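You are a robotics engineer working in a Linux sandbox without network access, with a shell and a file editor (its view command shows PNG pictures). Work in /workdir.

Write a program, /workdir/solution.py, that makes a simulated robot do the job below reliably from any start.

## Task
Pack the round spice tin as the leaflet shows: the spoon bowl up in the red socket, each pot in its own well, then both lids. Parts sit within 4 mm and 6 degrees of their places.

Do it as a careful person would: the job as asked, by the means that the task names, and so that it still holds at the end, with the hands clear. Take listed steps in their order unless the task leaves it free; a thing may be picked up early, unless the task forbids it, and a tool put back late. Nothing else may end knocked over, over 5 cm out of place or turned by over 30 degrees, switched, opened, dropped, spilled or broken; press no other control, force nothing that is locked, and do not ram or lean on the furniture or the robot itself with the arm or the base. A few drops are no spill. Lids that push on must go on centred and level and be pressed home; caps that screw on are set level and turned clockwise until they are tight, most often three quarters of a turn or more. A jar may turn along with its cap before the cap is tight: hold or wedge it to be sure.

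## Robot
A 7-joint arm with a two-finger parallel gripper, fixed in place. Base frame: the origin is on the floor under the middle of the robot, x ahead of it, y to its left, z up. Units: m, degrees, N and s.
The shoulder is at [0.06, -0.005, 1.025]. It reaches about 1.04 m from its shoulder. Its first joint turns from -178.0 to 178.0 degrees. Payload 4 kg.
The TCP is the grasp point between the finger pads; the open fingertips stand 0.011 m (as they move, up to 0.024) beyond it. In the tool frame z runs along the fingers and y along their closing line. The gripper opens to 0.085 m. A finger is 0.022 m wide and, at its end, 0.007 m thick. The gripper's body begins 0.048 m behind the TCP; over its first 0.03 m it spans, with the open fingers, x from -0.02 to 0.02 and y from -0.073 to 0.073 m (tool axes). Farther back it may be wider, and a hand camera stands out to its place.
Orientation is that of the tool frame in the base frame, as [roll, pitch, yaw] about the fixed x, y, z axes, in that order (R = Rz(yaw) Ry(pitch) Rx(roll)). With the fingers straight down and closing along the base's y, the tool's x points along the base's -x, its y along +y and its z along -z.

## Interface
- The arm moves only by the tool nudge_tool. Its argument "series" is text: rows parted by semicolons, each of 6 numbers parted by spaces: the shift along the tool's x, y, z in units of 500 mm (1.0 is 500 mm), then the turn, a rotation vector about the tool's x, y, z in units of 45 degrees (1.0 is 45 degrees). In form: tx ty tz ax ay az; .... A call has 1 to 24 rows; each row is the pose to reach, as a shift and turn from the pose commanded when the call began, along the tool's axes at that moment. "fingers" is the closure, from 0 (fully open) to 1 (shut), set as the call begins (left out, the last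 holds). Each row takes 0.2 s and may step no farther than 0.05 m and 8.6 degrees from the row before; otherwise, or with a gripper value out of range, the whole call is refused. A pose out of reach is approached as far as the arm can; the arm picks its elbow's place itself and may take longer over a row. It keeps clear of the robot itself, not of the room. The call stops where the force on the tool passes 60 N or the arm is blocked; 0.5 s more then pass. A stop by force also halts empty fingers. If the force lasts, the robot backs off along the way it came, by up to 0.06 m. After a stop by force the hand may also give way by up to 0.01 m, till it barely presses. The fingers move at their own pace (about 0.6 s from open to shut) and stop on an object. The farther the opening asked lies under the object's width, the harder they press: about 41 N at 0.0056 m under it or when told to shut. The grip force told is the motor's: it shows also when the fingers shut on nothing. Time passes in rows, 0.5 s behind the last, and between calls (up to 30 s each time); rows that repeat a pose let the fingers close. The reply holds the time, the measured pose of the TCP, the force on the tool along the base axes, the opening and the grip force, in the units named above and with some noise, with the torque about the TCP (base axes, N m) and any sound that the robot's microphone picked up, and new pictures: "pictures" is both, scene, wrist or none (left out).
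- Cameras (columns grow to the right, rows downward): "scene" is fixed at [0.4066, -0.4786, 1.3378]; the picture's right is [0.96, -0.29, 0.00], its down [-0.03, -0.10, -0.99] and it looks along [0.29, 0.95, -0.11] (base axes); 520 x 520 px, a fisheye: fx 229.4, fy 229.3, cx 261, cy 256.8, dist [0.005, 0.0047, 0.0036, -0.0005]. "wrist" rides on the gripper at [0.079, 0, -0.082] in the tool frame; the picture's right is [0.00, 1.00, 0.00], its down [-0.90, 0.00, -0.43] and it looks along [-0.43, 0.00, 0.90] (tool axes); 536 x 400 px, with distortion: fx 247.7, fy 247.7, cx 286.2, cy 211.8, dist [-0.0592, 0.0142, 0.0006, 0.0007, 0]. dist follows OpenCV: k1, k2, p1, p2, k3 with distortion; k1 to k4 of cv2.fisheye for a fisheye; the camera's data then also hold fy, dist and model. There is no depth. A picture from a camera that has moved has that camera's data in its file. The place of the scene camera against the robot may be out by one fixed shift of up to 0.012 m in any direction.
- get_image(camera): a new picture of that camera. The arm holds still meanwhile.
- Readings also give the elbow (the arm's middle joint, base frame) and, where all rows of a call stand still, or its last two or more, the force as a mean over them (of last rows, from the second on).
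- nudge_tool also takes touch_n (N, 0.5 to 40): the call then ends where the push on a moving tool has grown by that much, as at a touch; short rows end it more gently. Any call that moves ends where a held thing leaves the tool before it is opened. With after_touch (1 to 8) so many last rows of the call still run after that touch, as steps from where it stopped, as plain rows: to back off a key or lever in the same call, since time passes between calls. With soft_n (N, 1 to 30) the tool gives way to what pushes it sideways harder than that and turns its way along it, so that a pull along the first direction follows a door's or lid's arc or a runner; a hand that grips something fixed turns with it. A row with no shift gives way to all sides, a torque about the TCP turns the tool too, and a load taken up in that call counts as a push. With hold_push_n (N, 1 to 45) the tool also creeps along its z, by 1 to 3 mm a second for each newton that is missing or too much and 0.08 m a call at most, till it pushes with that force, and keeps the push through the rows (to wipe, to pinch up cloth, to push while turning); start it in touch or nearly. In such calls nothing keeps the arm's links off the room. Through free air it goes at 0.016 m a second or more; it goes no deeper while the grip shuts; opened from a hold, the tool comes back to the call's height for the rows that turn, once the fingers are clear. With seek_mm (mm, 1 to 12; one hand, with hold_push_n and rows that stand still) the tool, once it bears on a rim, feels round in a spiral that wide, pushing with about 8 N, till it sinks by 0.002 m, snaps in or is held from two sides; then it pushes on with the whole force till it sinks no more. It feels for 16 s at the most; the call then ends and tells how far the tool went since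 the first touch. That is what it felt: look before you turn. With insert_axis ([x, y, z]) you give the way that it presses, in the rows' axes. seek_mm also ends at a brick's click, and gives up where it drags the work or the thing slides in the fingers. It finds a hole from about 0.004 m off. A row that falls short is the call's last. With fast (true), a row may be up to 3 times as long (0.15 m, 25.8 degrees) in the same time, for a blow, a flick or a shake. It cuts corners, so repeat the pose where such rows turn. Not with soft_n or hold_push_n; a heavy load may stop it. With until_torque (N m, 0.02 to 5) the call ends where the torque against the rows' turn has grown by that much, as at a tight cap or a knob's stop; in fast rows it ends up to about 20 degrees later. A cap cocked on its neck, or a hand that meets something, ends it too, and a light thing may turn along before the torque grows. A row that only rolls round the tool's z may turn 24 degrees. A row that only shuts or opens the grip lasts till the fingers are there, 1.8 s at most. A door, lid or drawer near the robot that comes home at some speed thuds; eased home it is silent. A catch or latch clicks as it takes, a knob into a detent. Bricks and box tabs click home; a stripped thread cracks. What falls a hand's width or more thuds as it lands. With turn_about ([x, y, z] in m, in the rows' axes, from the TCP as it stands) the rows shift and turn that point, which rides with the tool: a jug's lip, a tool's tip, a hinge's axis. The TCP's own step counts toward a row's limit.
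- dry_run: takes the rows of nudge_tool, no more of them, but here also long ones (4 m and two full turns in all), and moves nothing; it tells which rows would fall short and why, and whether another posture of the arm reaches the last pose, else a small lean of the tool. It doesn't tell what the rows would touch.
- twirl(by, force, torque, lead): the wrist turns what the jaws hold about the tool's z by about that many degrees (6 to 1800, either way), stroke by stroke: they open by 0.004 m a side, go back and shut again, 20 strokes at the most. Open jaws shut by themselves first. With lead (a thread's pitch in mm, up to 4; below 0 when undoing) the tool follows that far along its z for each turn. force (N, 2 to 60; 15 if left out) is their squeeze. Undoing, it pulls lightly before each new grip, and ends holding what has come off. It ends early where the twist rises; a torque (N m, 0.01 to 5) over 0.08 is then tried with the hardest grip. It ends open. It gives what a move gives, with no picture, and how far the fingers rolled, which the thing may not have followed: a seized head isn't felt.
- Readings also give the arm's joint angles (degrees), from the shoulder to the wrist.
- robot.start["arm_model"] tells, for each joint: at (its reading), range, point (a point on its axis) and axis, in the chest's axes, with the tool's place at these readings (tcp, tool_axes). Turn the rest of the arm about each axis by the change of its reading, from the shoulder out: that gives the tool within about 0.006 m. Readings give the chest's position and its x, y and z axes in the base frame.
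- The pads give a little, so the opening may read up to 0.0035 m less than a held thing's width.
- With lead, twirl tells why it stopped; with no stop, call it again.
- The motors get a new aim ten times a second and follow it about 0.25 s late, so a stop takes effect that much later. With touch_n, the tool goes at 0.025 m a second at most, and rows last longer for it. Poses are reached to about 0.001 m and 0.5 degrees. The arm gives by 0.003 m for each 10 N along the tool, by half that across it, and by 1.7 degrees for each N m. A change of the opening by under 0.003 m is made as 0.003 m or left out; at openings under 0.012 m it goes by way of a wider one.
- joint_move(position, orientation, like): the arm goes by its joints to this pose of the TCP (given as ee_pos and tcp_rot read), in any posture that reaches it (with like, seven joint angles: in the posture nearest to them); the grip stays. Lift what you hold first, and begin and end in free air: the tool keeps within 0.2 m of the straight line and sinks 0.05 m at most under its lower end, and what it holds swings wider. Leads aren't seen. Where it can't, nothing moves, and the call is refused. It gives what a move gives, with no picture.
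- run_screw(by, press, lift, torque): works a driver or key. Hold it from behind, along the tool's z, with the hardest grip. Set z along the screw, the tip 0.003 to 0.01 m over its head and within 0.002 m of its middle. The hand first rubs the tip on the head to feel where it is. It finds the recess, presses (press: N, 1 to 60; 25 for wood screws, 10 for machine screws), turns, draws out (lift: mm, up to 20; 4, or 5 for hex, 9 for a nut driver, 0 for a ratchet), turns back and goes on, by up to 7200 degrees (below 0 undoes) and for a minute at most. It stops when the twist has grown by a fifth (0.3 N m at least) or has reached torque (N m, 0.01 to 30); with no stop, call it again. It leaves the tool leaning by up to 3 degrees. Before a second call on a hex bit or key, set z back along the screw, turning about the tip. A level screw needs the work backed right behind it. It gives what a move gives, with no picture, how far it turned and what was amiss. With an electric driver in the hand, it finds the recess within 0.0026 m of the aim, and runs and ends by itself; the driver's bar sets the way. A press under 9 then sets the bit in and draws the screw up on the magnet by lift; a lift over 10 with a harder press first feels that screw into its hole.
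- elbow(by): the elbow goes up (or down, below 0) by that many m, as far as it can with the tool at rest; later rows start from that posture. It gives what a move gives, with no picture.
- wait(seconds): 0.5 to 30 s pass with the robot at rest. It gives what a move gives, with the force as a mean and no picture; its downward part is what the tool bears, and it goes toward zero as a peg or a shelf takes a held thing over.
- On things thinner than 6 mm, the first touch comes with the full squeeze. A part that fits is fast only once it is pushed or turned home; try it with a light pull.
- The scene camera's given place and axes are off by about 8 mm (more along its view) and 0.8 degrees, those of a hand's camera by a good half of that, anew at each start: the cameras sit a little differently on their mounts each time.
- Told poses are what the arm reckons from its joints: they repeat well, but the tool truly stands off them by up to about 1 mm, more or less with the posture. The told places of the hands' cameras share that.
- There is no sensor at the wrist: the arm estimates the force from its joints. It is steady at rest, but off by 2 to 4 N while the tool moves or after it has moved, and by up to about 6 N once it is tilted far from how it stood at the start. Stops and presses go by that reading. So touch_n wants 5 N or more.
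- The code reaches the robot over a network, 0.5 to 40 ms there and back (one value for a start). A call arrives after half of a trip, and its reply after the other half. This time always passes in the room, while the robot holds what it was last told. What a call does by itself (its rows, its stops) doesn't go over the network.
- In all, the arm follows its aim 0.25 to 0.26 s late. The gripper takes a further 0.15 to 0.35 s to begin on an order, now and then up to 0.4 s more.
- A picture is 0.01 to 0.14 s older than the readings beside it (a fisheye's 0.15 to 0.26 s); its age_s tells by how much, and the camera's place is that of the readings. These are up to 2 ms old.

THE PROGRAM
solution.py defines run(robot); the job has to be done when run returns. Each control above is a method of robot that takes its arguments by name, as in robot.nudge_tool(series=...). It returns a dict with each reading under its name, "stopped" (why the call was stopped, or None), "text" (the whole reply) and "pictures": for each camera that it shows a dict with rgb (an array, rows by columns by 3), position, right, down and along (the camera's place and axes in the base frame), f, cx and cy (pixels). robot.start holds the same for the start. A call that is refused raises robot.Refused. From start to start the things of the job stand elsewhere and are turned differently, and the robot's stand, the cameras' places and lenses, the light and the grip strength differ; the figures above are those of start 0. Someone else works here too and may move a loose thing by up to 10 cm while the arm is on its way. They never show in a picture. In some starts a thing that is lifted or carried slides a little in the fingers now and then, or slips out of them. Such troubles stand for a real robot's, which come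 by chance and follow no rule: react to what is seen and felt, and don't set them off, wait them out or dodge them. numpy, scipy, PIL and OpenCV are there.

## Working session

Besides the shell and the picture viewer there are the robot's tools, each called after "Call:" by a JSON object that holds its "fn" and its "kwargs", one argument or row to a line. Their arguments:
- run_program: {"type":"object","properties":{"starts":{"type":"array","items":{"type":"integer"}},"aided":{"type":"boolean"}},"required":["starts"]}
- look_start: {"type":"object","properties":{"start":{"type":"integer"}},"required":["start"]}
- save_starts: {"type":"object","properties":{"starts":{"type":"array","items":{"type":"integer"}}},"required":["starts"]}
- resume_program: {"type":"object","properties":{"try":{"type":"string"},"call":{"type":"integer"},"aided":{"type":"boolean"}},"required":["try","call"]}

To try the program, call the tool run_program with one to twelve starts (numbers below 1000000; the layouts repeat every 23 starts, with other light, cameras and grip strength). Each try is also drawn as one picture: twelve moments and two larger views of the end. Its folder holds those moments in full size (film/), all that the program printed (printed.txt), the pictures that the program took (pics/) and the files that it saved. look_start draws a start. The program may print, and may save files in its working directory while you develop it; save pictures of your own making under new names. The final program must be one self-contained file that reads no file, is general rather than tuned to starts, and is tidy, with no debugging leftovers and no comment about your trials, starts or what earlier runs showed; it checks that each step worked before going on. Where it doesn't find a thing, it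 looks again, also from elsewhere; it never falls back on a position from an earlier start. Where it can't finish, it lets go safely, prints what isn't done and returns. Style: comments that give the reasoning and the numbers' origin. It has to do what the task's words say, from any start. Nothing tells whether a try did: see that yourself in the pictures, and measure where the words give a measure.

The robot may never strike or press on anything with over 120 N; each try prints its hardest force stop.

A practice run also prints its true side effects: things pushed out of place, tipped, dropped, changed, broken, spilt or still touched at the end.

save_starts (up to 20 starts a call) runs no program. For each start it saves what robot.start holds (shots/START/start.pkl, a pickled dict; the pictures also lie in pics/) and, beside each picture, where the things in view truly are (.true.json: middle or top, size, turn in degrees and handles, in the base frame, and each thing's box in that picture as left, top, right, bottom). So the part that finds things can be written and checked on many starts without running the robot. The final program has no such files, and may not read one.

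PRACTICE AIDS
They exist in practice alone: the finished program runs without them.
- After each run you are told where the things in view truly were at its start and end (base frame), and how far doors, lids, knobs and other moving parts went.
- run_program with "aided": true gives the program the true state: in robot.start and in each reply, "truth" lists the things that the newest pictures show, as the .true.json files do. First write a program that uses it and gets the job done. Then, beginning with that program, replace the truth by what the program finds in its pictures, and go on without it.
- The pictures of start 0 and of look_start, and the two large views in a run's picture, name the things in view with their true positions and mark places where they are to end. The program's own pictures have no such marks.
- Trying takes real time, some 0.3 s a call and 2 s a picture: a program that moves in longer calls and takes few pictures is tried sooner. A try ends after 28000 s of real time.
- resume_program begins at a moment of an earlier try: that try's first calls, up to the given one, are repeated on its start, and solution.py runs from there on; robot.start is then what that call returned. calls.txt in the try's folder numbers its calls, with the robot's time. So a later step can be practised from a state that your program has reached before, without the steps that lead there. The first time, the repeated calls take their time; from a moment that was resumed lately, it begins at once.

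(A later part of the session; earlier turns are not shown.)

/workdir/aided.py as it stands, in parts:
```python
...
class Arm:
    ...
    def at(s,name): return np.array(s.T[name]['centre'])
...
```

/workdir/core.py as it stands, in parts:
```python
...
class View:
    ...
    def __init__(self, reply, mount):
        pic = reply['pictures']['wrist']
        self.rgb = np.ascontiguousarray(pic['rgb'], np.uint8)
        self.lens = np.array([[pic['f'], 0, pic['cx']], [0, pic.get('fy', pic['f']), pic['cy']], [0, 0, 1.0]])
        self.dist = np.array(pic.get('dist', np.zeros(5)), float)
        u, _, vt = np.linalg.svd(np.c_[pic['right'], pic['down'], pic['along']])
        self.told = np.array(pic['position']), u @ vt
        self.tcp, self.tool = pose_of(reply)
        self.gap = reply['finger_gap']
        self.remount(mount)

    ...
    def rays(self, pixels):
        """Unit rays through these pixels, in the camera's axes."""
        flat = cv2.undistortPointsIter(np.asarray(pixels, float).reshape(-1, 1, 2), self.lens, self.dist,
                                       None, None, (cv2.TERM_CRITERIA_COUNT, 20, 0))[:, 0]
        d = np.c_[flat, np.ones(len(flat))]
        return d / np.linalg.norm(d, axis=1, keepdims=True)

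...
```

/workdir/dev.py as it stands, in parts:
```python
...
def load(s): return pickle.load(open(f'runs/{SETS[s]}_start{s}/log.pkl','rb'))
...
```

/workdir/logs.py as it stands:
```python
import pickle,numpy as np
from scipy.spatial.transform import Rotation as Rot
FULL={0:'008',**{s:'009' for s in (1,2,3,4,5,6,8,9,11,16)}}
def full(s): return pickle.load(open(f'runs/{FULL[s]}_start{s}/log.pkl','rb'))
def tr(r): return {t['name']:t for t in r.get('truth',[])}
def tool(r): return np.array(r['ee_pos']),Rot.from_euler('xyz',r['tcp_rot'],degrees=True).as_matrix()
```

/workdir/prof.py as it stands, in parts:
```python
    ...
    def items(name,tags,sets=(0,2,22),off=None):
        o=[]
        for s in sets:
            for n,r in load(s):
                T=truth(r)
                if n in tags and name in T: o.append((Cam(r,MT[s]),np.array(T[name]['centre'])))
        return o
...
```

```bash
cd /workdir; cat > src/a_base.py <<'E'
"""Packs the round spice tin as its leaflet shows: the spoon, the seven pots, then both lids.

All seeing is done with the hand camera. It first calibrates its own mount; things are then found
by fitting their known outlines to the pictures' edges, and pots are told apart by colour. Each part
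is looked at before the grasp, in the hand and in its place, and is lowered by touch. A step that
fails is repeated from a new look.

Lengths are in m and angles in degrees. The parts' sizes were measured in calibrated close-ups.
"""
import copy
import itertools
from collections import namedtuple

import cv2
import numpy as np
from scipy.optimize import least_squares, linear_sum_assignment
from scipy.spatial.transform import Rotation

UP = np.array([0.0, 0.0, 1.0])


class Trouble(Exception):
    """A step did not work out."""


# ---------------------------------------------------------------------------------------- geometry

def wrap(angle):
    return (angle + 180) % 360 - 180


def unit(angle):
    """Level unit vector(s) at that angle from x."""
    a = np.radians(angle)
    return np.stack([np.cos(a), np.sin(a), np.zeros_like(a)], -1)


def bearing(v):
    return np.degrees(np.arctan2(v[1], v[0]))


def level(v):
    """Length of the level part."""
    return np.linalg.norm(np.asarray(v)[..., :2], axis=-1)


def turn(axes, angles):
    return Rotation.from_euler(axes, angles, degrees=True).as_matrix()


def rotvec(matrix):
    return Rotation.from_matrix(matrix).as_rotvec(degrees=True)


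def spin(vector):
    return Rotation.from_rotvec(vector, degrees=True).as_matrix()


class Pose(namedtuple('Pose', 'at axes')):
    """A point and three axes (the matrix's columns)."""

    def __call__(self, points):
        return self.at + np.asarray(points) @ self.axes.T

    def __matmul__(self, other):
        return Pose(self(other.at), self.axes @ other.axes)

    def inverse(self):
        return Pose(-self.axes.T @ self.at, self.axes.T)

    def shifted(self, by):
        return Pose(self.at + by, self.axes)

    def at_height(self, z):
        return Pose(np.r_[self.at[:2], z], self.axes)

    @property
    def tilt(self):
        return np.degrees(np.arccos(np.clip(self.axes[2, 2], -1, 1)))


def upright(at, yaw=0.0):
    return Pose(np.array(at, float), turn('z', yaw))


# ----------------------------------------------------------------------------------- the arm's build

SHOULDER = np.array([0.06, -0.005, 1.025])
UPPER_ARM, FOREARM, WRIST_TO_TCP = 0.4208, 0.3143, 0.3095       # from the robot's arm model
CAMERA = np.array([0.077, 0.0, -0.082])                         # in the tool frame; for aiming only
CAMERA_TILT = 25.4                                              # toward the fingers
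OPEN = 0.085


def attitude(side, lean):
    """Tool axes with the camera toward `side` and the fingers tipped that way by `lean`."""
    return turn('z', side) @ turn('y', -lean) @ np.diag([1.0, -1.0, -1.0])


def heading(tool):
    """The `side` of a tool pose, read from its closing line."""
    return bearing(tool.axes[:, 1]) + 90


def azimuth(point):
    return bearing(point - SHOULDER)


def twist(tool):
    """The heading against the arm's plane, which is about the last joint's angle."""
    return wrap(heading(tool) - azimuth(tool.at))


def reachable(tool, spare=0.015):
    """Whether the arm gets there, elbow up, not quite stretched and with the wrist bent under 110."""
    wrist = tool.at - WRIST_TO_TCP * tool.axes[:, 2] - SHOULDER
    far = np.linalg.norm(wrist)
    if not 0.25 < far < UPPER_ARM + FOREARM - spare:
        return False
    out = wrist / far
    up = (UP - out * out[2]) / level(out)
    along = (UPPER_ARM ** 2 - FOREARM ** 2 + far ** 2) / (2 * far)
    forearm = wrist - along * out - np.sqrt(UPPER_ARM ** 2 - along ** 2) * up
    return forearm @ tool.axes[:, 2] / FOREARM > np.cos(np.radians(110))


def fingertip(gap):
    """How far the tips stand beyond the TCP: 11 mm when open, more as their 57 mm links swing in."""
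    return 0.011 + np.sqrt(0.0571 ** 2 - (0.0376 - (OPEN - gap) / 2) ** 2) - 0.0437


def finger_pieces(gap):
    """The fingers at this opening as convex pieces, each as its corners in the tool frame."""
    y, z = gap / 2, fingertip(gap)
    pieces = [(0.0110, [(y, z), (y + 0.007, z), (y + 0.009, z - 0.038), (y, z - 0.038)]),
              (0.0140, [(y + 0.008, z - 0.030), (y + 0.031, z - 0.046), (y + 0.031, z - 0.056),
                        (y + 0.003, z - 0.050)]),
              (0.0195, [(y + 0.002, z - 0.040), (y + 0.015, z - 0.040), (0.024, -0.078), (0.006, -0.078)]),
              (0.0140, [(y + 0.018, z - 0.047), (y + 0.031, z - 0.047), (0.073, -0.072), (0.04, -0.09)])]
    return [np.array([(x, sign * py, pz) for py, pz in profile for x in (-half, half)])
            for half, profile in pieces for sign in (1, -1)]


def hand_points(gap):
    """Points all over the fingers, the wrist and the camera, for keeping clear of things."""
    fingers = [np.linspace(c, np.roll(c, 2, 0), 8).reshape(-1, 3) for c in finger_pieces(gap)]
    wrist = [0.045 * unit(np.arange(0.0, 360, 20)) + z * UP for z in np.arange(-0.075, -0.3, -0.02)]
    camera = CAMERA + list(itertools.product((-0.02, 0, 0.02), (-0.03, 0, 0.03), (-0.03, -0.01, 0.01)))
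    return np.concatenate(fingers + wrist + [camera])
E
cat > src/b_vision.py <<'E'


# ------------------------------------------------------------------------------------------ seeing

def edge_field(image, seen):
    """Per pixel: the edge's direction as a doubled-angle vector, about 1 long at a clean edge; and `seen`.

    Each edge is weighed against its surroundings and the picture's own grain, so that the faint
    outline of the clear lid counts like a glaring one, whatever the light.
    """
    image = cv2.GaussianBlur(image.astype(np.float32), (0, 0), 0.9)
    gx, gy = np.atleast_3d(cv2.Scharr(image, -1, 1, 0), cv2.Scharr(image, -1, 0, 1))
    xx, yy, xy = (gx * gx).sum(2), (gy * gy).sum(2), (gx * gy).sum(2)
    power = xx + yy
    grain = np.percentile(power[seen], 30) if seen.any() else 1.0
    weight = seen / (0.5 * power + 1.5 * cv2.GaussianBlur(power, (0, 0), 2.5) + 6 * grain + 1e-3)
    return np.dstack([(xx - yy) * weight, 2 * xy * weight, seen]).astype(np.float32)


def tool_pose(reply):
    return Pose(np.array(reply['ee_pos']), turn('xyz', reply['tcp_rot']))


class View:
    """A picture of the hand camera. `mount` is the camera's true pose as seen from its told one."""

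    def __init__(self, reply, mount, board_colour=None):
        pic = reply['pictures']['wrist']
        self.image = np.ascontiguousarray(pic['rgb'], np.uint8)
        self.lens = np.array([[pic['f'], 0, pic['cx']], [0, pic.get('fy', pic['f']), pic['cy']], [0, 0, 1.0]])
        self.dist = np.array(pic.get('dist', np.zeros(5)), float)
        u, _, vt = np.linalg.svd(np.c_[pic['right'], pic['down'], pic['along']])    # the axes come rounded
        self.camera = Pose(np.array(pic['position']), u @ vt) @ mount
        self.tool = tool_pose(reply)
        self.fields = {}
        self.seen = np.zeros(self.image.shape[:2], bool)
        self.seen[4:-4, 4:-4] = True
        for corners in finger_pieces(reply['finger_gap']):
            self.seen &= ~self.covered(self.tool(corners))
        self.board_colour = self.find_board_colour(board_colour)

    def covered(self, points):
        """The pixels within the hull of these points, and 2 more all round."""
        cover = np.zeros(self.seen.shape, np.uint8)
        cv2.fillConvexPoly(cover, cv2.convexHull(np.round(self.project(points)).astype(np.int32)), 1)
        return cv2.dilate(cover, np.ones((5, 5), np.uint8)) > 0

    def find_board_colour(self, known):
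        """The board is the bluest thing about; colours are judged against it, whatever the light."""
        pixels = cv2.blur(self.image, (5, 5))[self.seen] + 4.0
        blue = np.log(pixels[:, 2] / pixels[:, 0])
        if known is None:       # a look over the table, of which the board fills a tenth
            return np.median(pixels[blue > np.percentile(blue, 94) - 0.12], 0)
        board = np.abs(blue - np.log(known[2] / known[0])) < 0.08
        return known * (np.median(pixels[board, 1]) / known[1] if board.mean() > 0.05 else 1)

    def variant(self, image=None, seen=None):
        other = copy.copy(self)
        other.image = self.image if image is None else image
        other.seen = self.seen if seen is None else self.seen & seen
        other.fields = {}
        return other

    def brass(self):
        """The picture as green less blue, in which the spoon stands out of the grey tin and red socket."""
        even = self.image / self.board_colour
        return self.variant(image=(100 * (even[..., 1] - 1.27 * even[..., 2])).astype(np.float32))

    def project(self, points):
        q = (points - self.camera.at) @ self.camera.axes
        z = np.maximum(q[..., 2], 0.005)
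        x, y = q[..., 0] / z, q[..., 1] / z
        r2 = np.minimum(x * x + y * y, 4.0)     # the lens model holds only inside the picture
        k1, k2, p1, p2, k3 = self.dist
        g = 1 + r2 * (k1 + r2 * (k2 + r2 * k3))
        u = x * g + 2 * p1 * x * y + p2 * (r2 + 2 * x * x)
        v = y * g + 2 * p2 * x * y + p1 * (r2 + 2 * y * y)
        return np.stack([u * self.lens[0, 0] + self.lens[0, 2], v * self.lens[1, 1] + self.lens[1, 2]], -1)

    def rays(self, pixels):
        """Unit rays through these pixels, in the camera's axes."""
        flat = cv2.undistortPointsIter(np.asarray(pixels, float).reshape(-1, 1, 2), self.lens, self.dist,
                                       None, None, (cv2.TERM_CRITERIA_COUNT, 20, 0))[:, 0]
        rays = np.c_[flat, np.ones(len(flat))]
        return rays / np.linalg.norm(rays, axis=1, keepdims=True)

    def sample(self, points):
        """The picture's values at a two-dimensional array of points, and which of those are seen."""
        pixels = self.project(points).astype(np.float32)
        return (cv2.remap(self.image, pixels, None, cv2.INTER_LINEAR),
                cv2.remap(self.seen.astype(np.uint8), pixels, None, cv2.INTER_NEAREST) > 0)

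    def field(self, blur):
        if blur not in self.fields:
            self.fields[blur] = (cv2.GaussianBlur(self.field(0), (0, 0), blur) if blur
                                 else edge_field(self.image, self.seen))
        return self.fields[blur]


def calibrate(views):
    """How the camera truly sits on its mount, which is told only to about 10 mm and 1 degree.

    With the right mount, the rays to a speck of the room from any two arm poses meet. Also gives
    the number of ray pairs that then meet within half a pixel.
    """
    sift = cv2.SIFT_create(nfeatures=1500, contrastThreshold=0.015)
    specks = []
    for view in views:
        grey = cv2.cvtColor(view.image, cv2.COLOR_RGB2GRAY)
        grey = cv2.convertScaleAbs(grey, alpha=200 / max(np.percentile(grey, 98), 1))
        keys, marks = sift.detectAndCompute(grey, view.seen.astype(np.uint8))
        if len(keys) > 10:
            # OpenCV's SIFT doubles the picture first, which shifts its points by a quarter pixel.
            specks.append((view.camera, view.rays(np.array([k.pt for k in keys]) - 0.25), marks))
    pairs = []
    for (one, rays, marks), (other, other_rays, other_marks) in itertools.combinations(specks, 2):
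        match = np.array([(m.queryIdx, m.trainIdx) for m, n in cv2.BFMatcher().knnMatch(marks, other_marks, k=2)
                          if m.distance < 0.65 * n.distance])
        if len(match) >= 8 and np.linalg.norm(one.at - other.at) > 0.03:
            pairs.append((one, rays[match[:, 0]], other, other_rays[match[:, 1]]))

    def misses(x):
        mount = Pose(x[:3] / 1000, spin(x[3:] / 10))     # mm and tenths of a degree
        out = [x / 100]                                  # keeps a poorly shown figure near zero
        for one, rays, other, other_rays in pairs:
            one, other = one @ mount, other @ mount
            a, b = rays @ one.axes.T, other_rays @ other.axes.T
            na, nb = np.cross(other.at - one.at, a), np.cross(other.at - one.at, b)
            out.append(views[0].lens[0, 0] * (na * b).sum(1) / np.sqrt((na ** 2 + nb ** 2).sum(1)))
        return np.concatenate(out)

    x = np.zeros(6)
    for pixels in (3, 1, 0.4):
        x = least_squares(misses, x, loss='cauchy', f_scale=pixels).x
    return Pose(x[:3] / 1000, spin(x[3:] / 10)), int((np.abs(misses(x)[6:]) < 0.5).sum())


# An outline is a list of pieces. A piece takes the eye's place in the thing's own frame and gives
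# points on the edges seen from there, with their directions.

def ring(radius, z, drop=0.0, count=48, centre=(0.0, 0.0)):
    """A circle about the thing's z; on the side facing the eye it shows `drop` lower (a cylinder)."""
    normals = unit(np.arange(count) * 360.0 / count)
    points = np.r_[centre[:2], z] + radius * normals

    def piece(eye):
        facing = ((eye - points) * normals).sum(1) > 0
        return points - np.outer(facing * drop, UP), np.cross(UP, normals)
    return piece


def line(start, end, count):
    points, way = np.linspace(start, end, count), np.subtract(end, start)
    return lambda eye: (points, np.tile(way / np.linalg.norm(way), (count, 1)))


def trace(outline, eye):
    return [np.concatenate(part) for part in zip(*(piece(eye) for piece in outline))]


def support(views, outline, pose, changes=np.zeros((1, 6)), blur=0):
    """How well the pictures' edges follow the outline: 0 by chance, 0.5 to 0.8 for the real thing.

    One figure for each change of the pose (a shift and a turn, in the pose's own axes).
    """
    places, axes = pose(changes[:, :3])[:, None], (pose.axes @ spin(changes[:, 3:])).transpose(0, 2, 1)
    total = seen = size = 0
    for view in views:
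        points, ways = trace(outline, pose.inverse()(view.camera.at))
        points = places + points @ axes
        pixels = view.project(points)
        du, dv = np.moveaxis(view.project(points + 1e-4 * ways @ axes) - pixels, -1, 0)
        field = cv2.remap(view.field(blur), pixels.astype(np.float32), None, cv2.INTER_LINEAR)
        along = (field[..., 0] * (dv * dv - du * du) - field[..., 1] * 2 * du * dv) / (du * du + dv * dv + 1e-12)
        total, seen, size = total + along.sum(1), seen + field[..., 2].sum(1), size + points.shape[1]
    # A pose gains nothing by hiding: at least a quarter of the outline counts as seen.
    return total / np.maximum(seen, size / 4)


def fit(views, outline, pose, shift, turning=(0, 0, 0), blurs=(2, 2, 1, 1, 1, 0, 0, 0, 0)):
    """The pose near this one that the edges support best, and that support.

    `shift` and `turning` tell how far off it may be along and about its own axes. Poses are drawn
    round it; the best tenth is kept and drawn round again, on ever sharper edges.
    """
    rng = np.random.default_rng(0)
    scale = np.r_[np.broadcast_to(shift, 3), turning]
    mean, cover = np.zeros(6), np.eye(6)
    for blur in blurs:
        draws = rng.multivariate_normal(mean, cover, 240)
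        best = draws[np.argsort(-support(views, outline, pose, draws * scale, blur))[:24]]
        cover = 0.75 * (best - mean).T @ (best - mean) / len(best) + 0.1 * cover
        mean = best.mean(0)
    pose = pose @ Pose((mean * scale)[:3], spin((mean * scale)[3:]))
    return pose, float(support(views, outline, pose)[0])


def scan(views, outline, z, area, count, turns=(np.eye(3),)):
    """The `count` likeliest poses of a flat outline at height z; `area` is two opposite corners."""
    step = 0.0015
    shapes = [[part @ axes.T for part in trace(outline, axes.T @ UP)] for axes in turns]
    half = int(max(level(points).max() for points, _ in shapes) / step) + 2
    xs, ys = (np.arange(low - half * step, high + half * step, step) for low, high in zip(*area))
    grid = np.stack(np.meshgrid(xs, ys, [z], indexing='ij'), -1)[:, :, 0]
    field = cv2.GaussianBlur(sum(edge_field(*view.sample(grid)) for view in views), (0, 0), 0.8)
    scores = []
    for points, ways in shapes:
        kernel = np.zeros((2 * half + 1, 2 * half + 1, 3), np.float32)
        cells = np.round(points[:, :2] / step).astype(int) + half
        np.add.at(kernel, tuple(cells.T), np.c_[ways[:, 0] ** 2 - ways[:, 1] ** 2,
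                                                -2 * ways[:, 0] * ways[:, 1], np.ones(len(ways))])
        a, b, seen = (cv2.filter2D(field[..., k], -1, kernel[..., k]) for k in range(3))
        scores.append(((a + b) / np.maximum(seen, len(points) * max(0.6, len(views) / 4)))[half:-half, half:-half])
    best = np.max(scores, 0)
    peaks = np.argwhere((best == cv2.dilate(best, np.ones((13, 13), np.uint8))) & (best > 0.1))
    peaks = peaks[np.argsort(-best[tuple(peaks.T)])[:count]]
    return [Pose(grid[i + half, j + half], turns[np.argmax([s[i, j] for s in scores])]) for i, j in peaks]


def colour(views, points):
    """Red against green, blue against green, and brightness, all as logarithms against the board's.

    Taken from the darker samples, since the lamp's glare can whiten most of a lid.
    """
    samples = []
    for view in views:
        values, seen = view.sample(points[None])
        samples.append(np.log((values[seen] + 4.0) / view.board_colour))
    samples = np.concatenate(samples)
    if len(samples) < len(points) / 4:
        return np.full(3, 9.0)
    r, g, b = np.median(samples[np.argsort(samples.sum(1))[:len(samples) // 2 + 1]], 0)
    return np.array([r - g, b - g, g])
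E
cat > src/c_things.py <<'E'


# -------------------------------------------------------------------------------------- the things

BOARD_HEIGHT = 0.789        # a first guess only: the height of the tin's rim settles it
BOARD_THICKNESS = 0.009
WORK_AREA = (0.40, -0.55), (0.95, 0.85)      # the part of the table that the arm can serve

# The leaflet's steps in order, and each pot's well: its angle from the red socket, anticlockwise
# from above (None: the middle one).
WELLS = {'red': 150, 'yellow': -150, 'white': None, 'brown': 90, 'green': -90, 'orange': 30, 'black': -30}
STEPS = ['spoon', *WELLS, 'clear lid', 'steel lid']

# As `colour` gives them, and by how much they scatter.
COLOURS = {'red': (1.03, -0.31, -0.28), 'yellow': (0.53, -1.45, 0.42), 'white': (0.25, -0.24, 0.72),
           'brown': (0.53, -0.49, -0.25), 'green': (0.0, -0.75, 0.35), 'orange': (0.94, -0.90, 0.04),
           'black': (0.26, -0.18, -0.55), 'rest': (0.46, -0.61, 0.18)}
COLOUR_SCATTER = np.array([0.07, 0.17, 0.22])

# The tin's frame: the origin in the middle of its rim, x toward the socket.
TIN_HEIGHT = 0.0857
TIN_FLOOR = 0.004 - TIN_HEIGHT
SOCKET_MOUTH = np.array([0.078, 0.0, 0.029 - TIN_HEIGHT])
RIM = [ring(0.0928, 0, count=64), ring(0.096, 0, count=64)]
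SOCKET = [ring(0.0073, SOCKET_MOUTH[2], count=24, centre=SOCKET_MOUTH)]


def well(name):
    return np.zeros(3) if WELLS[name] is None else 0.061 * unit(WELLS[name])


def tin_inside(packed):
    """The edges that tell how the tin is turned: its empty wells and the lids of the packed pots."""
    return [ring(0.0248, TIN_FLOOR + POT.foot, 0.0058, 32, well(name)) if name in packed
            else ring(0.030, TIN_FLOOR + 0.0105, 0, 32, well(name)) for name in WELLS if WELLS[name] is not None]


def spoon_bowl(eye):
    c, s, _ = unit(np.arange(-60.0, 241, 12.5)).T
    ways = np.c_[0 * c, -0.008 * s, 0.011 * c]
    return np.c_[0 * c, 0.008 * c, 0.011 * s], ways / np.linalg.norm(ways, axis=1, keepdims=True)


def spoon_handle(length, count):
    """The handle's flanks down to `length` under the bowl's middle; it widens from 4.4 to 6.6 mm."""
    depth = np.linspace(0.013, length, count)

    def piece(eye):
        across = np.cross(UP, eye) / level(eye)
        half = np.hypot(np.interp(depth, (0.012, 0.047), (0.0022, 0.0033)) * across[1], 0.0017 * across[0])
        middle, flank = np.c_[0.0015 + 0 * depth, 0 * depth, -depth], np.outer(half, across)
        return np.r_[middle + flank, middle - flank], np.tile(UP, (2 * count, 1))
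    return piece


# outline: what shows of it as it stands; held: what shows of it in the hand; foot: how far its
# origin lies over its underside; knob: how far over its origin the knob begins; width: the knob's;
# radius: its own; seat: its origin's height over the tin's rim when in place; entry: how far over
# that it begins to go in; slack: how far short of its seat it may be let go, to drop in by itself.
Kind = namedtuple('Kind', 'outline held foot knob width radius seat entry slack')

POT_TOP = [ring(0.0248, 0, 0.0058), ring(0.0072, 0.016, 0.016, 16)]         # origin: middle of its lid
POT = Kind(POT_TOP, POT_TOP + [ring(0.0245, -0.0345)], foot=0.0383, knob=0.0, width=0.0148, radius=0.0255,
           seat=TIN_FLOOR + 0.0383, entry=0.012, slack=0.005)
CLEAR_TOP = [ring(0.0922, 0, 0.002, 64), ring(0.008, 0.013, 0, 24)]
CLEAR_LID = Kind(CLEAR_TOP, CLEAR_TOP, foot=0.002, knob=0.001, width=0.016, radius=0.092,
                 seat=0.066 - TIN_HEIGHT, entry=0.022, slack=0.004)
STEEL_TOP = [ring(0.097, 0, 0.002, 64), ring(0.0875, 0, 0, 32), ring(0.012, 0.0235, 0.019, 24)]
STEEL_LID = Kind(STEEL_TOP, STEEL_TOP, foot=0.0105, knob=0.0055, width=0.0237, radius=0.097,
                 seat=0.0885 - TIN_HEIGHT, entry=0.008, slack=0.006)
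# The spoon's origin is the middle of its bowl's rim, with x toward the back of the bowl. It has no
# knob, so it is held by the bowl's edges, with the fingertips 4 mm under their widest place.
SPOON = Kind([spoon_bowl, spoon_handle(0.025, 8)],
             [spoon_bowl, spoon_handle(0.045, 14), line((0.0027, -0.002, -0.047), (0.0027, 0.002, -0.047), 10)],
             foot=0.047, knob=-0.006, width=0.016, radius=0.009, seat=TIN_FLOOR + 0.047, entry=0.025, slack=0.008)
SPOON_TIP = np.array([0.0015, 0.0, -0.047])
KINDS = {'spoon': SPOON, **{name: POT for name in WELLS}, 'clear lid': CLEAR_LID, 'steel lid': STEEL_LID}

# The spoon's rest is a 40 mm square block, 22 mm high; the spoon's tip stands 4 mm over its foot.
REST_HEIGHT = 0.022
REST = [line(0.02 * unit(a) + 0.018 * unit(a + 90), 0.02 * unit(a) - 0.018 * unit(a + 90), 12)
        for a in (0.0, 90.0, 180.0, 270.0)]

# The leaflet is an A3 sheet that leans back by 29 degrees; the origin is the middle of its foot.
LEAFLET_HALF = 0.211
LEAFLET_SLOPE = turn('y', 29) @ UP
LEAFLET = [line((0, -0.2, 0), (0, 0.2, 0), 16)] + [
    line((0, y, 0) + 0.01 * LEAFLET_SLOPE, (0, y, 0) + 0.2 * LEAFLET_SLOPE, 16) for y in (-LEAFLET_HALF, LEAFLET_HALF)]

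FACE = np.concatenate([r * unit(np.arange(0.0, 360, 15)) for r in (0.012, 0.016, 0.019)])   # beside a knob


def colour_miss(measured, name):
    """How far a colour lies from the named thing's, in units of its scatter."""
    return float(np.linalg.norm((measured - COLOURS[name]) / COLOUR_SCATTER))
E
cat > t5.py <<'E'
from logs import *
from core import *
import time,dev
M=pickle.load(open('m2.pkl','rb'))
def mount(s): m=M[s][1]; return Pose(m[:3],spin(np.degrees(m[3:])))
np.set_printoptions(precision=2,suppress=True,linewidth=200)
if __name__=='__main__':
  for s in FULL:
    L=full(s); t0=time.time(); v0=View(L[1][1],mount(s)); V=[View(r,mount(s),v0.board_colour) for n,r in L[:3]]; T={}
    for n,r in L[:3]: T.update(tr(r))
    def near(p):
        k=min(T,key=lambda k:level(p.at-T[k]['centre'])); return '%s %.1f'%(k[:6],level(p.at-T[k]['centre'])*1000)
    print('==',s)
    for nm,ol,z,n,tu in (('tin',RIM,0.8747,3,None),('clear',CLEAR_TOP[:1],0.791,3,None),('steel',STEEL_TOP[:1],0.7995,3,None),('rest',REST,0.811,5,[turn('z',a) for a in range(0,90,10)])):
        out=nm
        for p in scan(V,ol,z,WORK_AREA,n,*([tu] if tu else [])):
            full_ol={'clear':CLEAR_TOP,'steel':STEEL_TOP}.get(nm,ol)
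            q,sc=fit(V,full_ol,p,0.002,(0,0,4) if tu else (0,0,0)); out+=' | %s dz%.0f %.2f'%(near(q),(q.at[2]-z)*1000,sc)
            if tu: out+=' c%.1f'%colour_miss(colour(V,q(FACE*0.85)),'rest')
        print(out)
    out='pots'
    for p in scan(V,POT_TOP[:1],0.824,WORK_AREA,14):
        q,sc=fit(V,POT_TOP,p,(0.002,0.002,0.004)); c=colour(V,q(FACE)); ms={k:colour_miss(c,k) for k in WELLS}; k=min(ms,key=ms.get)
        out+=' | %s z%.0f %.2f %s%.1f'%(near(q),(q.at[2]-0.8273)*1000,sc,k[:3],ms[k])
    print(out,round(time.time()-t0,1))
E
cat src/a_base.py src/b_vision.py src/c_things.py > core.py; python t5.py
```

```text
== 0
tin | round  0.8 dz-1 0.57 | clear  259.9 dz-23 0.35 | clear  279.7 dz-47 0.43
clear | clear  1.1 dz0 0.62 | clear  301.8 dz14 0.56 | steel  7.7 dz17 0.41
steel | steel  1.4 dz-0 0.69 | clear  293.8 dz12 0.40 | steel  290.4 dz0 0.21
rest | spoon  2.0 dz2 0.62 c1.3 | spice  171.8 dz4 0.53 c11.2 | steel  231.5 dz2 0.49 c4.5 | brass  333.8 dz4 0.44 c3.8 | steel  241.5 dz9 0.44 c4.1
pots | white  1.3 z-1 0.73 whi0.3 | yellow 1.3 z-1 0.65 yel0.4 | orange 1.1 z-1 0.70 ora0.9 | green  1.3 z-1 0.59 gre0.2 | brass  341.0 z-8 0.54 red133.2 | red sp 0.9 z-1 0.53 red2.2 | brown  0.9 z-2 0.48 bro0.7 | black  1.7 z-2 0.45 bla0.2 | spoon  313.2 z-14 0.42 red133.2 | spice  304.9 z20 0.38 bla2.4 | spice  185.5 z8 0.32 whi1.4 | brown  97.2 z20 0.29 whi1.7 | spice  171.9 z-15 0.28 bro5.3 | brown  126.9 z-14 0.23 whi1.7 2.3
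== 1
tin | round  1.0 dz-1 0.55 | brown  182.6 dz14 0.25 | clear  302.7 dz-15 0.26
clear | clear  0.5 dz1 0.67 | clear  338.4 dz11 0.52 | steel  283.0 dz-17 0.28
steel | steel  0.6 dz0 0.63 | clear  332.7 dz5 0.38 | steel  260.0 dz-3 0.21
rest | spoon  0.3 dz-1 0.68 c1.5 | steel  276.5 dz-5 0.42 c2.3 | steel  322.5 dz-5 0.34 c3.9 | clear  343.3 dz5 0.35 c4.6 | steel  198.3 dz10 0.31 c4.3
pots | yellow 0.2 z-2 0.72 yel2.6 | orange 0.5 z-2 0.69 ora2.1 | white  0.4 z-2 0.74 whi0.7 | red sp 0.7 z-3 0.63 red4.6 | green  0.0 z-1 0.63 gre0.8 | brown  0.3 z-3 0.43 bro0.6 | black  0.3 z-3 0.30 bla0.9 | clear  230.3 z-4 0.31 bro2.2 | brown  202.6 z-3 0.23 bro3.0 | spoon  0.5 z-10 0.26 bro1.1 | clear  250.1 z2 0.22 whi2.5 | steel  213.5 z-24 0.21 bla0.7 | brown  174.5 z-9 0.25 whi0.2 | red sp 150.5 z9 0.18 bla3.2 2.2
== 2
tin | round  1.4 dz-1 0.59 | clear  230.2 dz-17 0.30 | clear  225.1 dz-20 0.30
clear | clear  1.3 dz1 0.72 | clear  280.9 dz10 0.62 | steel  327.1 dz-5 0.25
steel | steel  0.8 dz-1 0.70 | clear  276.4 dz4 0.43 | clear  273.0 dz5 0.42
rest | spoon  1.0 dz-1 0.76 c0.7 | steel  259.0 dz12 0.49 c4.1 | brass  337.5 dz4 0.44 c4.0 | spice  335.4 dz7 0.37 c3.8 | clear  144.3 dz-0 0.38 c12.2
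pots | orange 1.2 z-1 0.71 ora0.4 | yellow 1.1 z-2 0.70 yel0.5 | red sp 1.6 z-1 0.65 red4.9 | white  1.3 z-1 0.75 whi0.2 | brass  343.4 z-8 0.65 whi0.4 | brown  1.7 z-2 0.47 bro0.4 | green  1.3 z-1 0.49 gre0.8 | spoon  310.1 z-4 0.49 whi0.2 | spice  357.1 z-22 0.28 bla2.7 | spice  328.3 z-2 0.26 bla2.7 | brown  125.5 z2 0.25 whi1.0 | clear  210.2 z19 0.29 bla5.6 | clear  144.6 z-12 0.24 bla6.5 | spice  163.2 z9 0.19 whi3.0 2.2
== 3
tin | round  2.1 dz-2 0.58 | clear  238.1 dz-2 0.27 | clear  220.8 dz-2 0.25
clear | clear  1.5 dz-0 0.73 | clear  289.6 dz12 0.62 | steel  277.7 dz-8 0.26
steel | steel  1.5 dz0 0.68 | clear  282.1 dz7 0.44 | steel  286.7 dz1 0.20
rest | spoon  1.4 dz-2 0.69 c1.0 | steel  356.6 dz-4 0.51 c2.5 | steel  357.6 dz-4 0.51 c2.5 | steel  350.4 dz-7 0.40 c2.4 | clear  207.7 dz8 0.38 c4.6
pots | orange 1.2 z-1 0.68 ora0.7 | red sp 0.8 z-2 0.63 red3.0 | white  1.4 z-3 0.74 whi0.4 | yellow 1.1 z-2 0.65 yel0.4 | green  1.3 z-3 0.57 gre0.7 | brown  2.8 z-1 0.43 bro0.2 | black  2.8 z-5 0.37 bla0.8 | clear  153.9 z-17 0.25 bla6.6 | brown  98.8 z1 0.26 whi1.0 | spice  162.6 z7 0.21 whi2.6 | steel  303.7 z10 0.26 bro3.2 | brown  125.0 z5 0.24 whi0.9 | clear  222.0 z-4 0.24 bla6.0 | steel  372.9 z15 0.22 red6.4 2.1
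== 4
tin | round  0.4 dz-3 0.49 | clear  320.4 dz2 0.31 | brown  189.2 dz3 0.26
clear | clear  1.0 dz-1 0.69 | steel  8.4 dz11 0.40 | clear  357.9 dz7 0.38
steel | steel  0.7 dz-2 0.63 | clear  352.2 dz3 0.30 | steel  314.0 dz-26 0.22
rest | spoon  1.0 dz-2 0.63 c1.3 | clear  342.3 dz-5 0.52 c4.6 | brass  265.2 dz-3 0.46 c1.7 | clear  342.5 dz-5 0.52 c4.6 | steel  224.0 dz-8 0.35 c4.1
pots | green  1.0 z-2 0.60 gre0.9 | yellow 0.9 z-3 0.62 yel0.5 | orange 0.6 z-3 0.67 ora0.7 | white  0.7 z-3 0.71 whi0.3 | red sp 1.5 z-4 0.63 red1.6 | brown  0.5 z-4 0.47 bro0.0 | clear  229.9 z-5 0.36 bro1.0 | black  1.4 z-4 0.37 bla1.0 | clear  340.3 z-19 0.26 whi0.9 | brown  203.8 z4 0.23 bro1.9 | spoon  3.9 z-21 0.30 bro1.3 | clear  336.6 z-8 0.24 whi0.8 | clear  468.8 z-6 0.28 whi0.5 | clear  458.4 z7 0.29 whi0.5 2.2
== 5
tin | round  1.2 dz-2 0.56 | clear  254.7 dz4 0.29 | round  28.4 dz6 0.21
clear | clear  1.0 dz-1 0.69 | clear  305.4 dz13 0.59 | steel  7.0 dz19 0.41
steel | steel  1.2 dz-1 0.70 | clear  300.4 dz7 0.43 | steel  290.2 dz-14 0.22
rest | spoon  1.7 dz-0 0.59 c1.2 | steel  360.5 dz3 0.38 c2.8 | clear  340.2 dz7 0.39 c5.1 | clear  233.4 dz-7 0.34 c4.7 | steel  247.1 dz-2 0.36 c10.8
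pots | white  1.1 z-3 0.73 whi0.5 | yellow 1.1 z-3 0.71 yel0.7 | orange 1.1 z-4 0.68 ora1.0 | red sp 1.6 z-4 0.64 red2.1 | green  1.3 z-3 0.53 gre0.3 | brown  0.6 z-4 0.46 bro0.3 | black  1.4 z-4 0.47 bla0.5 | brown  97.9 z-1 0.25 whi1.8 | clear  156.3 z-0 0.25 bla3.8 | clear  232.6 z-22 0.21 whi2.2 | clear  237.9 z-3 0.23 bla5.0 | spice  128.1 z-1 0.24 whi0.7 | steel  396.7 z7 0.20 red5.8 | white  70.6 z21 0.30 whi2.2 2.2
== 6
tin | round  0.7 dz-0 0.55 | clear  319.4 dz14 0.29 | steel  58.3 dz-10 0.27
clear | clear  0.2 dz1 0.76 | steel  294.6 dz-22 0.33 | steel  6.4 dz13 0.38
steel | steel  1.3 dz1 0.67 | clear  353.0 dz9 0.31 | clear  249.9 dz0 0.22
rest | brass  0.3 dz-1 0.72 c1.5 | yellow 229.6 dz2 0.48 c2.1 | clear  344.0 dz-3 0.48 c4.6 | steel  248.0 dz-10 0.39 c4.2 | clear  311.8 dz-13 0.42 c3.7
pots | orange 0.2 z-2 0.70 ora1.1 | green  0.5 z-1 0.64 gre0.8 | white  0.3 z-2 0.75 whi0.2 | red sp 0.6 z-2 0.67 red3.0 | yellow 0.6 z-1 0.72 yel1.3 | brown  0.6 z-3 0.49 bro0.1 | black  0.9 z-2 0.41 bla0.8 | spoon  4.0 z-18 0.28 bro0.7 | clear  168.3 z-17 0.27 bla6.3 | clear  230.2 z-5 0.33 bro2.6 | clear  298.9 z-10 0.25 red133.2 | yellow 219.3 z-4 0.22 red133.2 | steel  211.3 z-1 0.22 bla0.6 | clear  153.3 z11 0.22 bla2.5 2.1
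== 8
tin | round  0.9 dz-1 0.60 | clear  190.3 dz1 0.24 | clear  171.7 dz-10 0.24
clear | clear  2.0 dz-0 0.68 | clear  236.0 dz8 0.63 | steel  5.7 dz10 0.40
steel | steel  0.7 dz-0 0.70 | clear  230.2 dz2 0.44 | clear  5.8 dz-10 0.25
rest | spoon  0.9 dz-1 0.62 c1.6 | steel  331.7 dz-7 0.57 c2.3 | clear  164.6 dz-9 0.41 c4.4 | clear  183.8 dz14 0.40 c4.4 | steel  115.7 dz-18 0.36 c7.5
pots | orange 1.3 z-2 0.68 ora0.5 | white  1.2 z-2 0.72 whi0.1 | green  1.7 z-3 0.65 gre0.8 | red sp 1.4 z-2 0.62 red2.5 | brown  2.0 z-3 0.43 bro0.5 | yellow 1.4 z-11 0.67 yel0.9 | black  2.0 z-3 0.31 bla1.0 | brown  98.2 z0 0.26 whi1.5 | spice  163.9 z9 0.22 bro2.8 | steel  351.0 z1 0.26 bro2.9 | clear  205.7 z-28 0.23 bla6.4 | steel  343.5 z31 0.27 red6.9 | clear  107.0 z-13 0.22 bla6.1 | brown  125.7 z14 0.22 whi1.3 2.2
== 9
tin | round  2.1 dz0 0.63 | clear  217.0 dz-6 0.32 | spice  167.8 dz3 0.22
clear | clear  2.7 dz1 0.68 | clear  279.2 dz11 0.64 | steel  4.6 dz11 0.38
steel | steel  1.8 dz0 0.71 | clear  274.9 dz5 0.40 | steel  267.4 dz-17 0.19
rest | spoon  1.9 dz-1 0.60 c1.7 | steel  198.2 dz12 0.49 c4.5 | black  279.0 dz5 0.45 c3.3 | clear  143.9 dz0 0.42 c12.5 | spice  338.3 dz8 0.40 c4.6
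pots | orange 2.1 z-1 0.72 ora0.4 | yellow 1.9 z-1 0.70 yel0.4 | white  2.3 z-0 0.75 whi0.9 | black  284.0 z-7 0.57 whi0.8 | red sp 1.6 z-1 0.55 red3.5 | green  2.1 z-1 0.48 gre0.5 | brown  1.8 z-1 0.45 bro1.2 | black  207.8 z-10 0.50 red133.2 | black  1.9 z-11 0.61 bla1.6 | spice  328.8 z2 0.27 bla1.8 | spice  145.7 z-20 0.38 whi2.6 | clear  150.2 z-21 0.25 bla7.6 | spice  242.8 z-14 0.36 bla2.9 | brown  123.8 z8 0.24 whi2.2 2.2
== 11
tin | round  1.9 dz-2 0.49 | steel  205.8 dz-14 0.36 | brown  188.4 dz2 0.27
clear | clear  265.2 dz9 0.57 | clear  1.2 dz-1 0.57 | steel  278.6 dz-22 0.28
steel | steel  2.7 dz0 0.58 | clear  258.2 dz4 0.41 | steel  264.4 dz5 0.27
rest | spoon  3.2 dz0 0.51 c2.2 | brass  278.7 dz-11 0.45 c2.3 | clear  345.4 dz9 0.40 c4.4 | clear  350.0 dz-3 0.35 c4.6 | clear  265.0 dz-4 0.32 c3.6
pots | green  1.8 z-2 0.65 gre0.8 | yellow 2.2 z-0 0.68 yel1.5 | orange 1.5 z-3 0.66 ora1.7 | white  2.4 z-2 0.68 whi0.3 | red sp 1.9 z-3 0.62 red3.4 | brown  2.3 z-3 0.44 bro0.6 | black  1.4 z-4 0.35 bla1.3 | clear  124.9 z10 0.22 bla5.6 | brown  161.0 z7 0.26 whi0.5 | brown  203.8 z7 0.25 bro2.0 | brown  96.6 z-2 0.23 whi1.7 | brass  4.7 z-11 0.26 bla3.0 | brown  248.2 z-8 0.27 bro2.6 | clear  187.8 z-19 0.21 whi2.5 2.2
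== 16
tin | round  1.1 dz1 0.62 | clear  182.8 dz-1 0.29 | clear  210.9 dz-3 0.25
clear | clear  2.0 dz2 0.71 | clear  259.4 dz9 0.66 | steel  4.4 dz10 0.39
steel | steel  1.3 dz1 0.74 | clear  255.1 dz1 0.45 | clear  7.9 dz-5 0.22
rest | spoon  1.6 dz1 0.68 c1.5 | spice  128.4 dz-0 0.47 c4.1 | clear  142.9 dz-3 0.38 c12.8 | spice  222.7 dz-1 0.39 c4.1 | clear  168.3 dz9 0.40 c8.5
pots | orange 1.3 z1 0.69 ora1.2 | red sp 1.0 z0 0.61 red1.0 | brown  1.6 z-1 0.52 bro0.5 | green  1.7 z-1 0.50 gre0.5 | yellow 1.8 z-7 0.67 yel3.3 | white  1.7 z-10 0.73 whi0.6 | black  2.7 z-2 0.45 bla0.6 | spice  158.9 z-16 0.52 bro2.9 | spice  153.8 z-16 0.49 bro3.4 | spice  245.8 z12 0.31 bla1.0 | spice  191.7 z20 0.39 whi3.1 | clear  156.0 z-33 0.27 bla4.8 | clear  196.1 z1 0.27 bla6.5 | spice  129.9 z17 0.26 whi1.7 2.2
```

```bash
cd /workdir; python - <<'E'
s=open('src/b_vision.py').read()
i=s.index('def colour(views')
s=s[:i]+'''def colour(views, points):
    """Red less green and green less blue, as parts of the three's sum; and that sum's logarithm.

    Taken from the darker half of the samples, since the lamp's glare can whiten most of a lid.
    """
    samples = np.concatenate([values[seen] / view.white for view in views for values, seen in [view.sample(points[None])]])
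    if len(samples) < len(points) / 4:
        return np.full(3, 9.0)
    r, g, b = np.median(samples[np.argsort(samples.sum(1))[:len(samples) // 2 + 1]], 0) + 0.02
    return np.array([(r - g) / (r + g + b), (g - b) / (r + g + b), np.log(r + g + b)])
'''
s=s.replace('''    def find_board_colour(self, known):
        """The board is the bluest thing about; colours are judged against it, whatever the light."""
        pixels = cv2.blur(self.image, (5, 5))[self.seen] + 4.0
        blue = np.log(pixels[:, 2] / pixels[:, 0])
        if known is None:       # a look over the table, of which the board fills a tenth
            return np.median(pixels[blue > np.percentile(blue, 94) - 0.12], 0)
        board = np.abs(blue - np.log(known[2] / known[0])) < 0.08
        return known * (np.median(pixels[board, 1]) / known[1] if board.mean() > 0.05 else 1)
''','''    def find_white(self, known):
        """What white looks like in this light, judged by the board: the bluest thing about."""
        pixels = (cv2.blur(self.image, (5, 5))[self.seen] + 1.0) / BOARD_COLOUR
        blue = np.log(pixels[:, 2] / pixels[:, 0])
        if known is None:       # a look over the table, of which the board fills a tenth
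            return np.median(pixels[blue > np.percentile(blue, 94) - 0.12], 0)
        board = np.abs(blue - np.log(known[2] / known[0])) < 0.08        # only the exposure changes
        return known * (np.median(pixels[board, 1]) / known[1] if board.mean() > 0.05 else 1)
''')
s=s.replace("mount, board_colour=None):","mount, white=None):").replace("self.board_colour = self.find_board_colour(board_colour)","self.white = self.find_white(white)")
s=s.replace('''        even = self.image / self.board_colour
        return self.variant(image=(100 * (even[..., 1] - 1.27 * even[..., 2])).astype(np.float32))''','''        return self.variant(image=(self.image @ ([0, 100, -100] / self.white)).astype(np.float32))''')
s=s.replace('''def edge_field(''','''BOARD_COLOUR = np.array([0.33, 0.44, 0.57])      # as parts of the white pot's red, green and blue


def edge_field(''')
open('src/b_vision.py','w').write(s)
E
cat src/a_base.py src/b_vision.py src/c_things.py > core.py; sed -i 's/board_colour/white/' t5.py
cat > t6.py <<'E'
from t5 import *
S={}
for s in FULL:
    L=full(s); w=View(L[1][1],mount(s)).white
    for n,r in L:
        if not(n in('survey','tin','spoon') or n.endswith('hover') or n.endswith('left')) or 'lid' in n: continue
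        v=View(r,mount(s),w)
        for k,t in tr(r).items():
            if k=='spoon rest': key,h,f='rest',0.022,0.85
            elif k.endswith('spice pot') and t['tilt']<2: key,h,f=k.split()[0],0.0383,1
            else: continue
            c=np.r_[t['centre'][:2],t['foot_top_z'][0]+h]; d=c-v.camera.at
            if level(d)>0.7*abs(d[2]): continue
            tin=tr(r).get('round spice tin')
            intin=tin and level(c-tin['centre'])<0.08
            if tin:
                x=v.camera.at+d*(0.875-v.camera.at[2])/d[2]; rr=level(x-tin['centre'])
                if (intin and rr>0.07) or (not intin and rr<0.12): continue
            col=colour([v],c+FACE*f)
            if col[0]<9: S.setdefault((key,'tin' if intin else 'out'),[]).append(col)
for k in sorted(S):
    a=np.array(S[k]); print(k,len(a),np.median(a,0),'p3',np.percentile(a,3,0),'p97',np.percentile(a,97,0))
pickle.dump(S,open('S.pkl','wb'))
E
python t6.py
```

```text
('black', 'out') 84 [ 0.   -0.02 -0.24] p3 [-0.02 -0.03 -0.7 ] p97 [0.01 0.   0.08]
('brown', 'out') 48 [0.1  0.08 0.1 ] p3 [ 0.07  0.05 -0.03] p97 [0.14 0.1  0.51]
('brown', 'tin') 5 [ 0.06  0.04 -0.27] p3 [ 0.04  0.02 -0.41] p97 [0.08 0.05 0.08]
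('green', 'out') 49 [-0.1   0.18  0.42] p3 [-0.13  0.12  0.05] p97 [-0.07  0.24  0.6 ]
('green', 'tin') 9 [-0.09  0.12 -0.19] p3 [-0.11  0.1  -0.36] p97 [-0.08  0.18 -0.06]
('orange', 'out') 59 [0.28 0.15 0.52] p3 [0.21 0.08 0.09] p97 [0.33 0.22 0.86]
('orange', 'tin') 9 [ 0.26  0.12 -0.37] p3 [ 0.22  0.1  -0.53] p97 [ 0.28  0.15 -0.33]
('red', 'out') 32 [0.37 0.03 0.26] p3 [ 0.19 -0.01 -0.2 ] p97 [0.48 0.05 0.56]
('red', 'tin') 30 [0.24 0.   0.06] p3 [ 0.09 -0.02 -0.39] p97 [0.34 0.02 0.85]
('rest', 'out') 92 [0.08 0.11 0.34] p3 [0.06 0.06 0.05] p97 [0.11 0.13 0.58]
('white', 'out') 60 [-0.01 -0.    1.1 ] p3 [-0.02 -0.01  0.77] p97 [0.01 0.   1.38]
('white', 'tin') 26 [-0.01 -0.    1.02] p3 [-0.02 -0.01  0.81] p97 [0.01 0.   1.15]
('yellow', 'out') 38 [0.11 0.26 0.6 ] p3 [0.08 0.15 0.3 ] p97 [0.15 0.31 0.73]
('yellow', 'tin') 18 [0.1  0.22 0.27] p3 [0.07 0.13 0.01] p97 [0.13 0.3  0.45]
```

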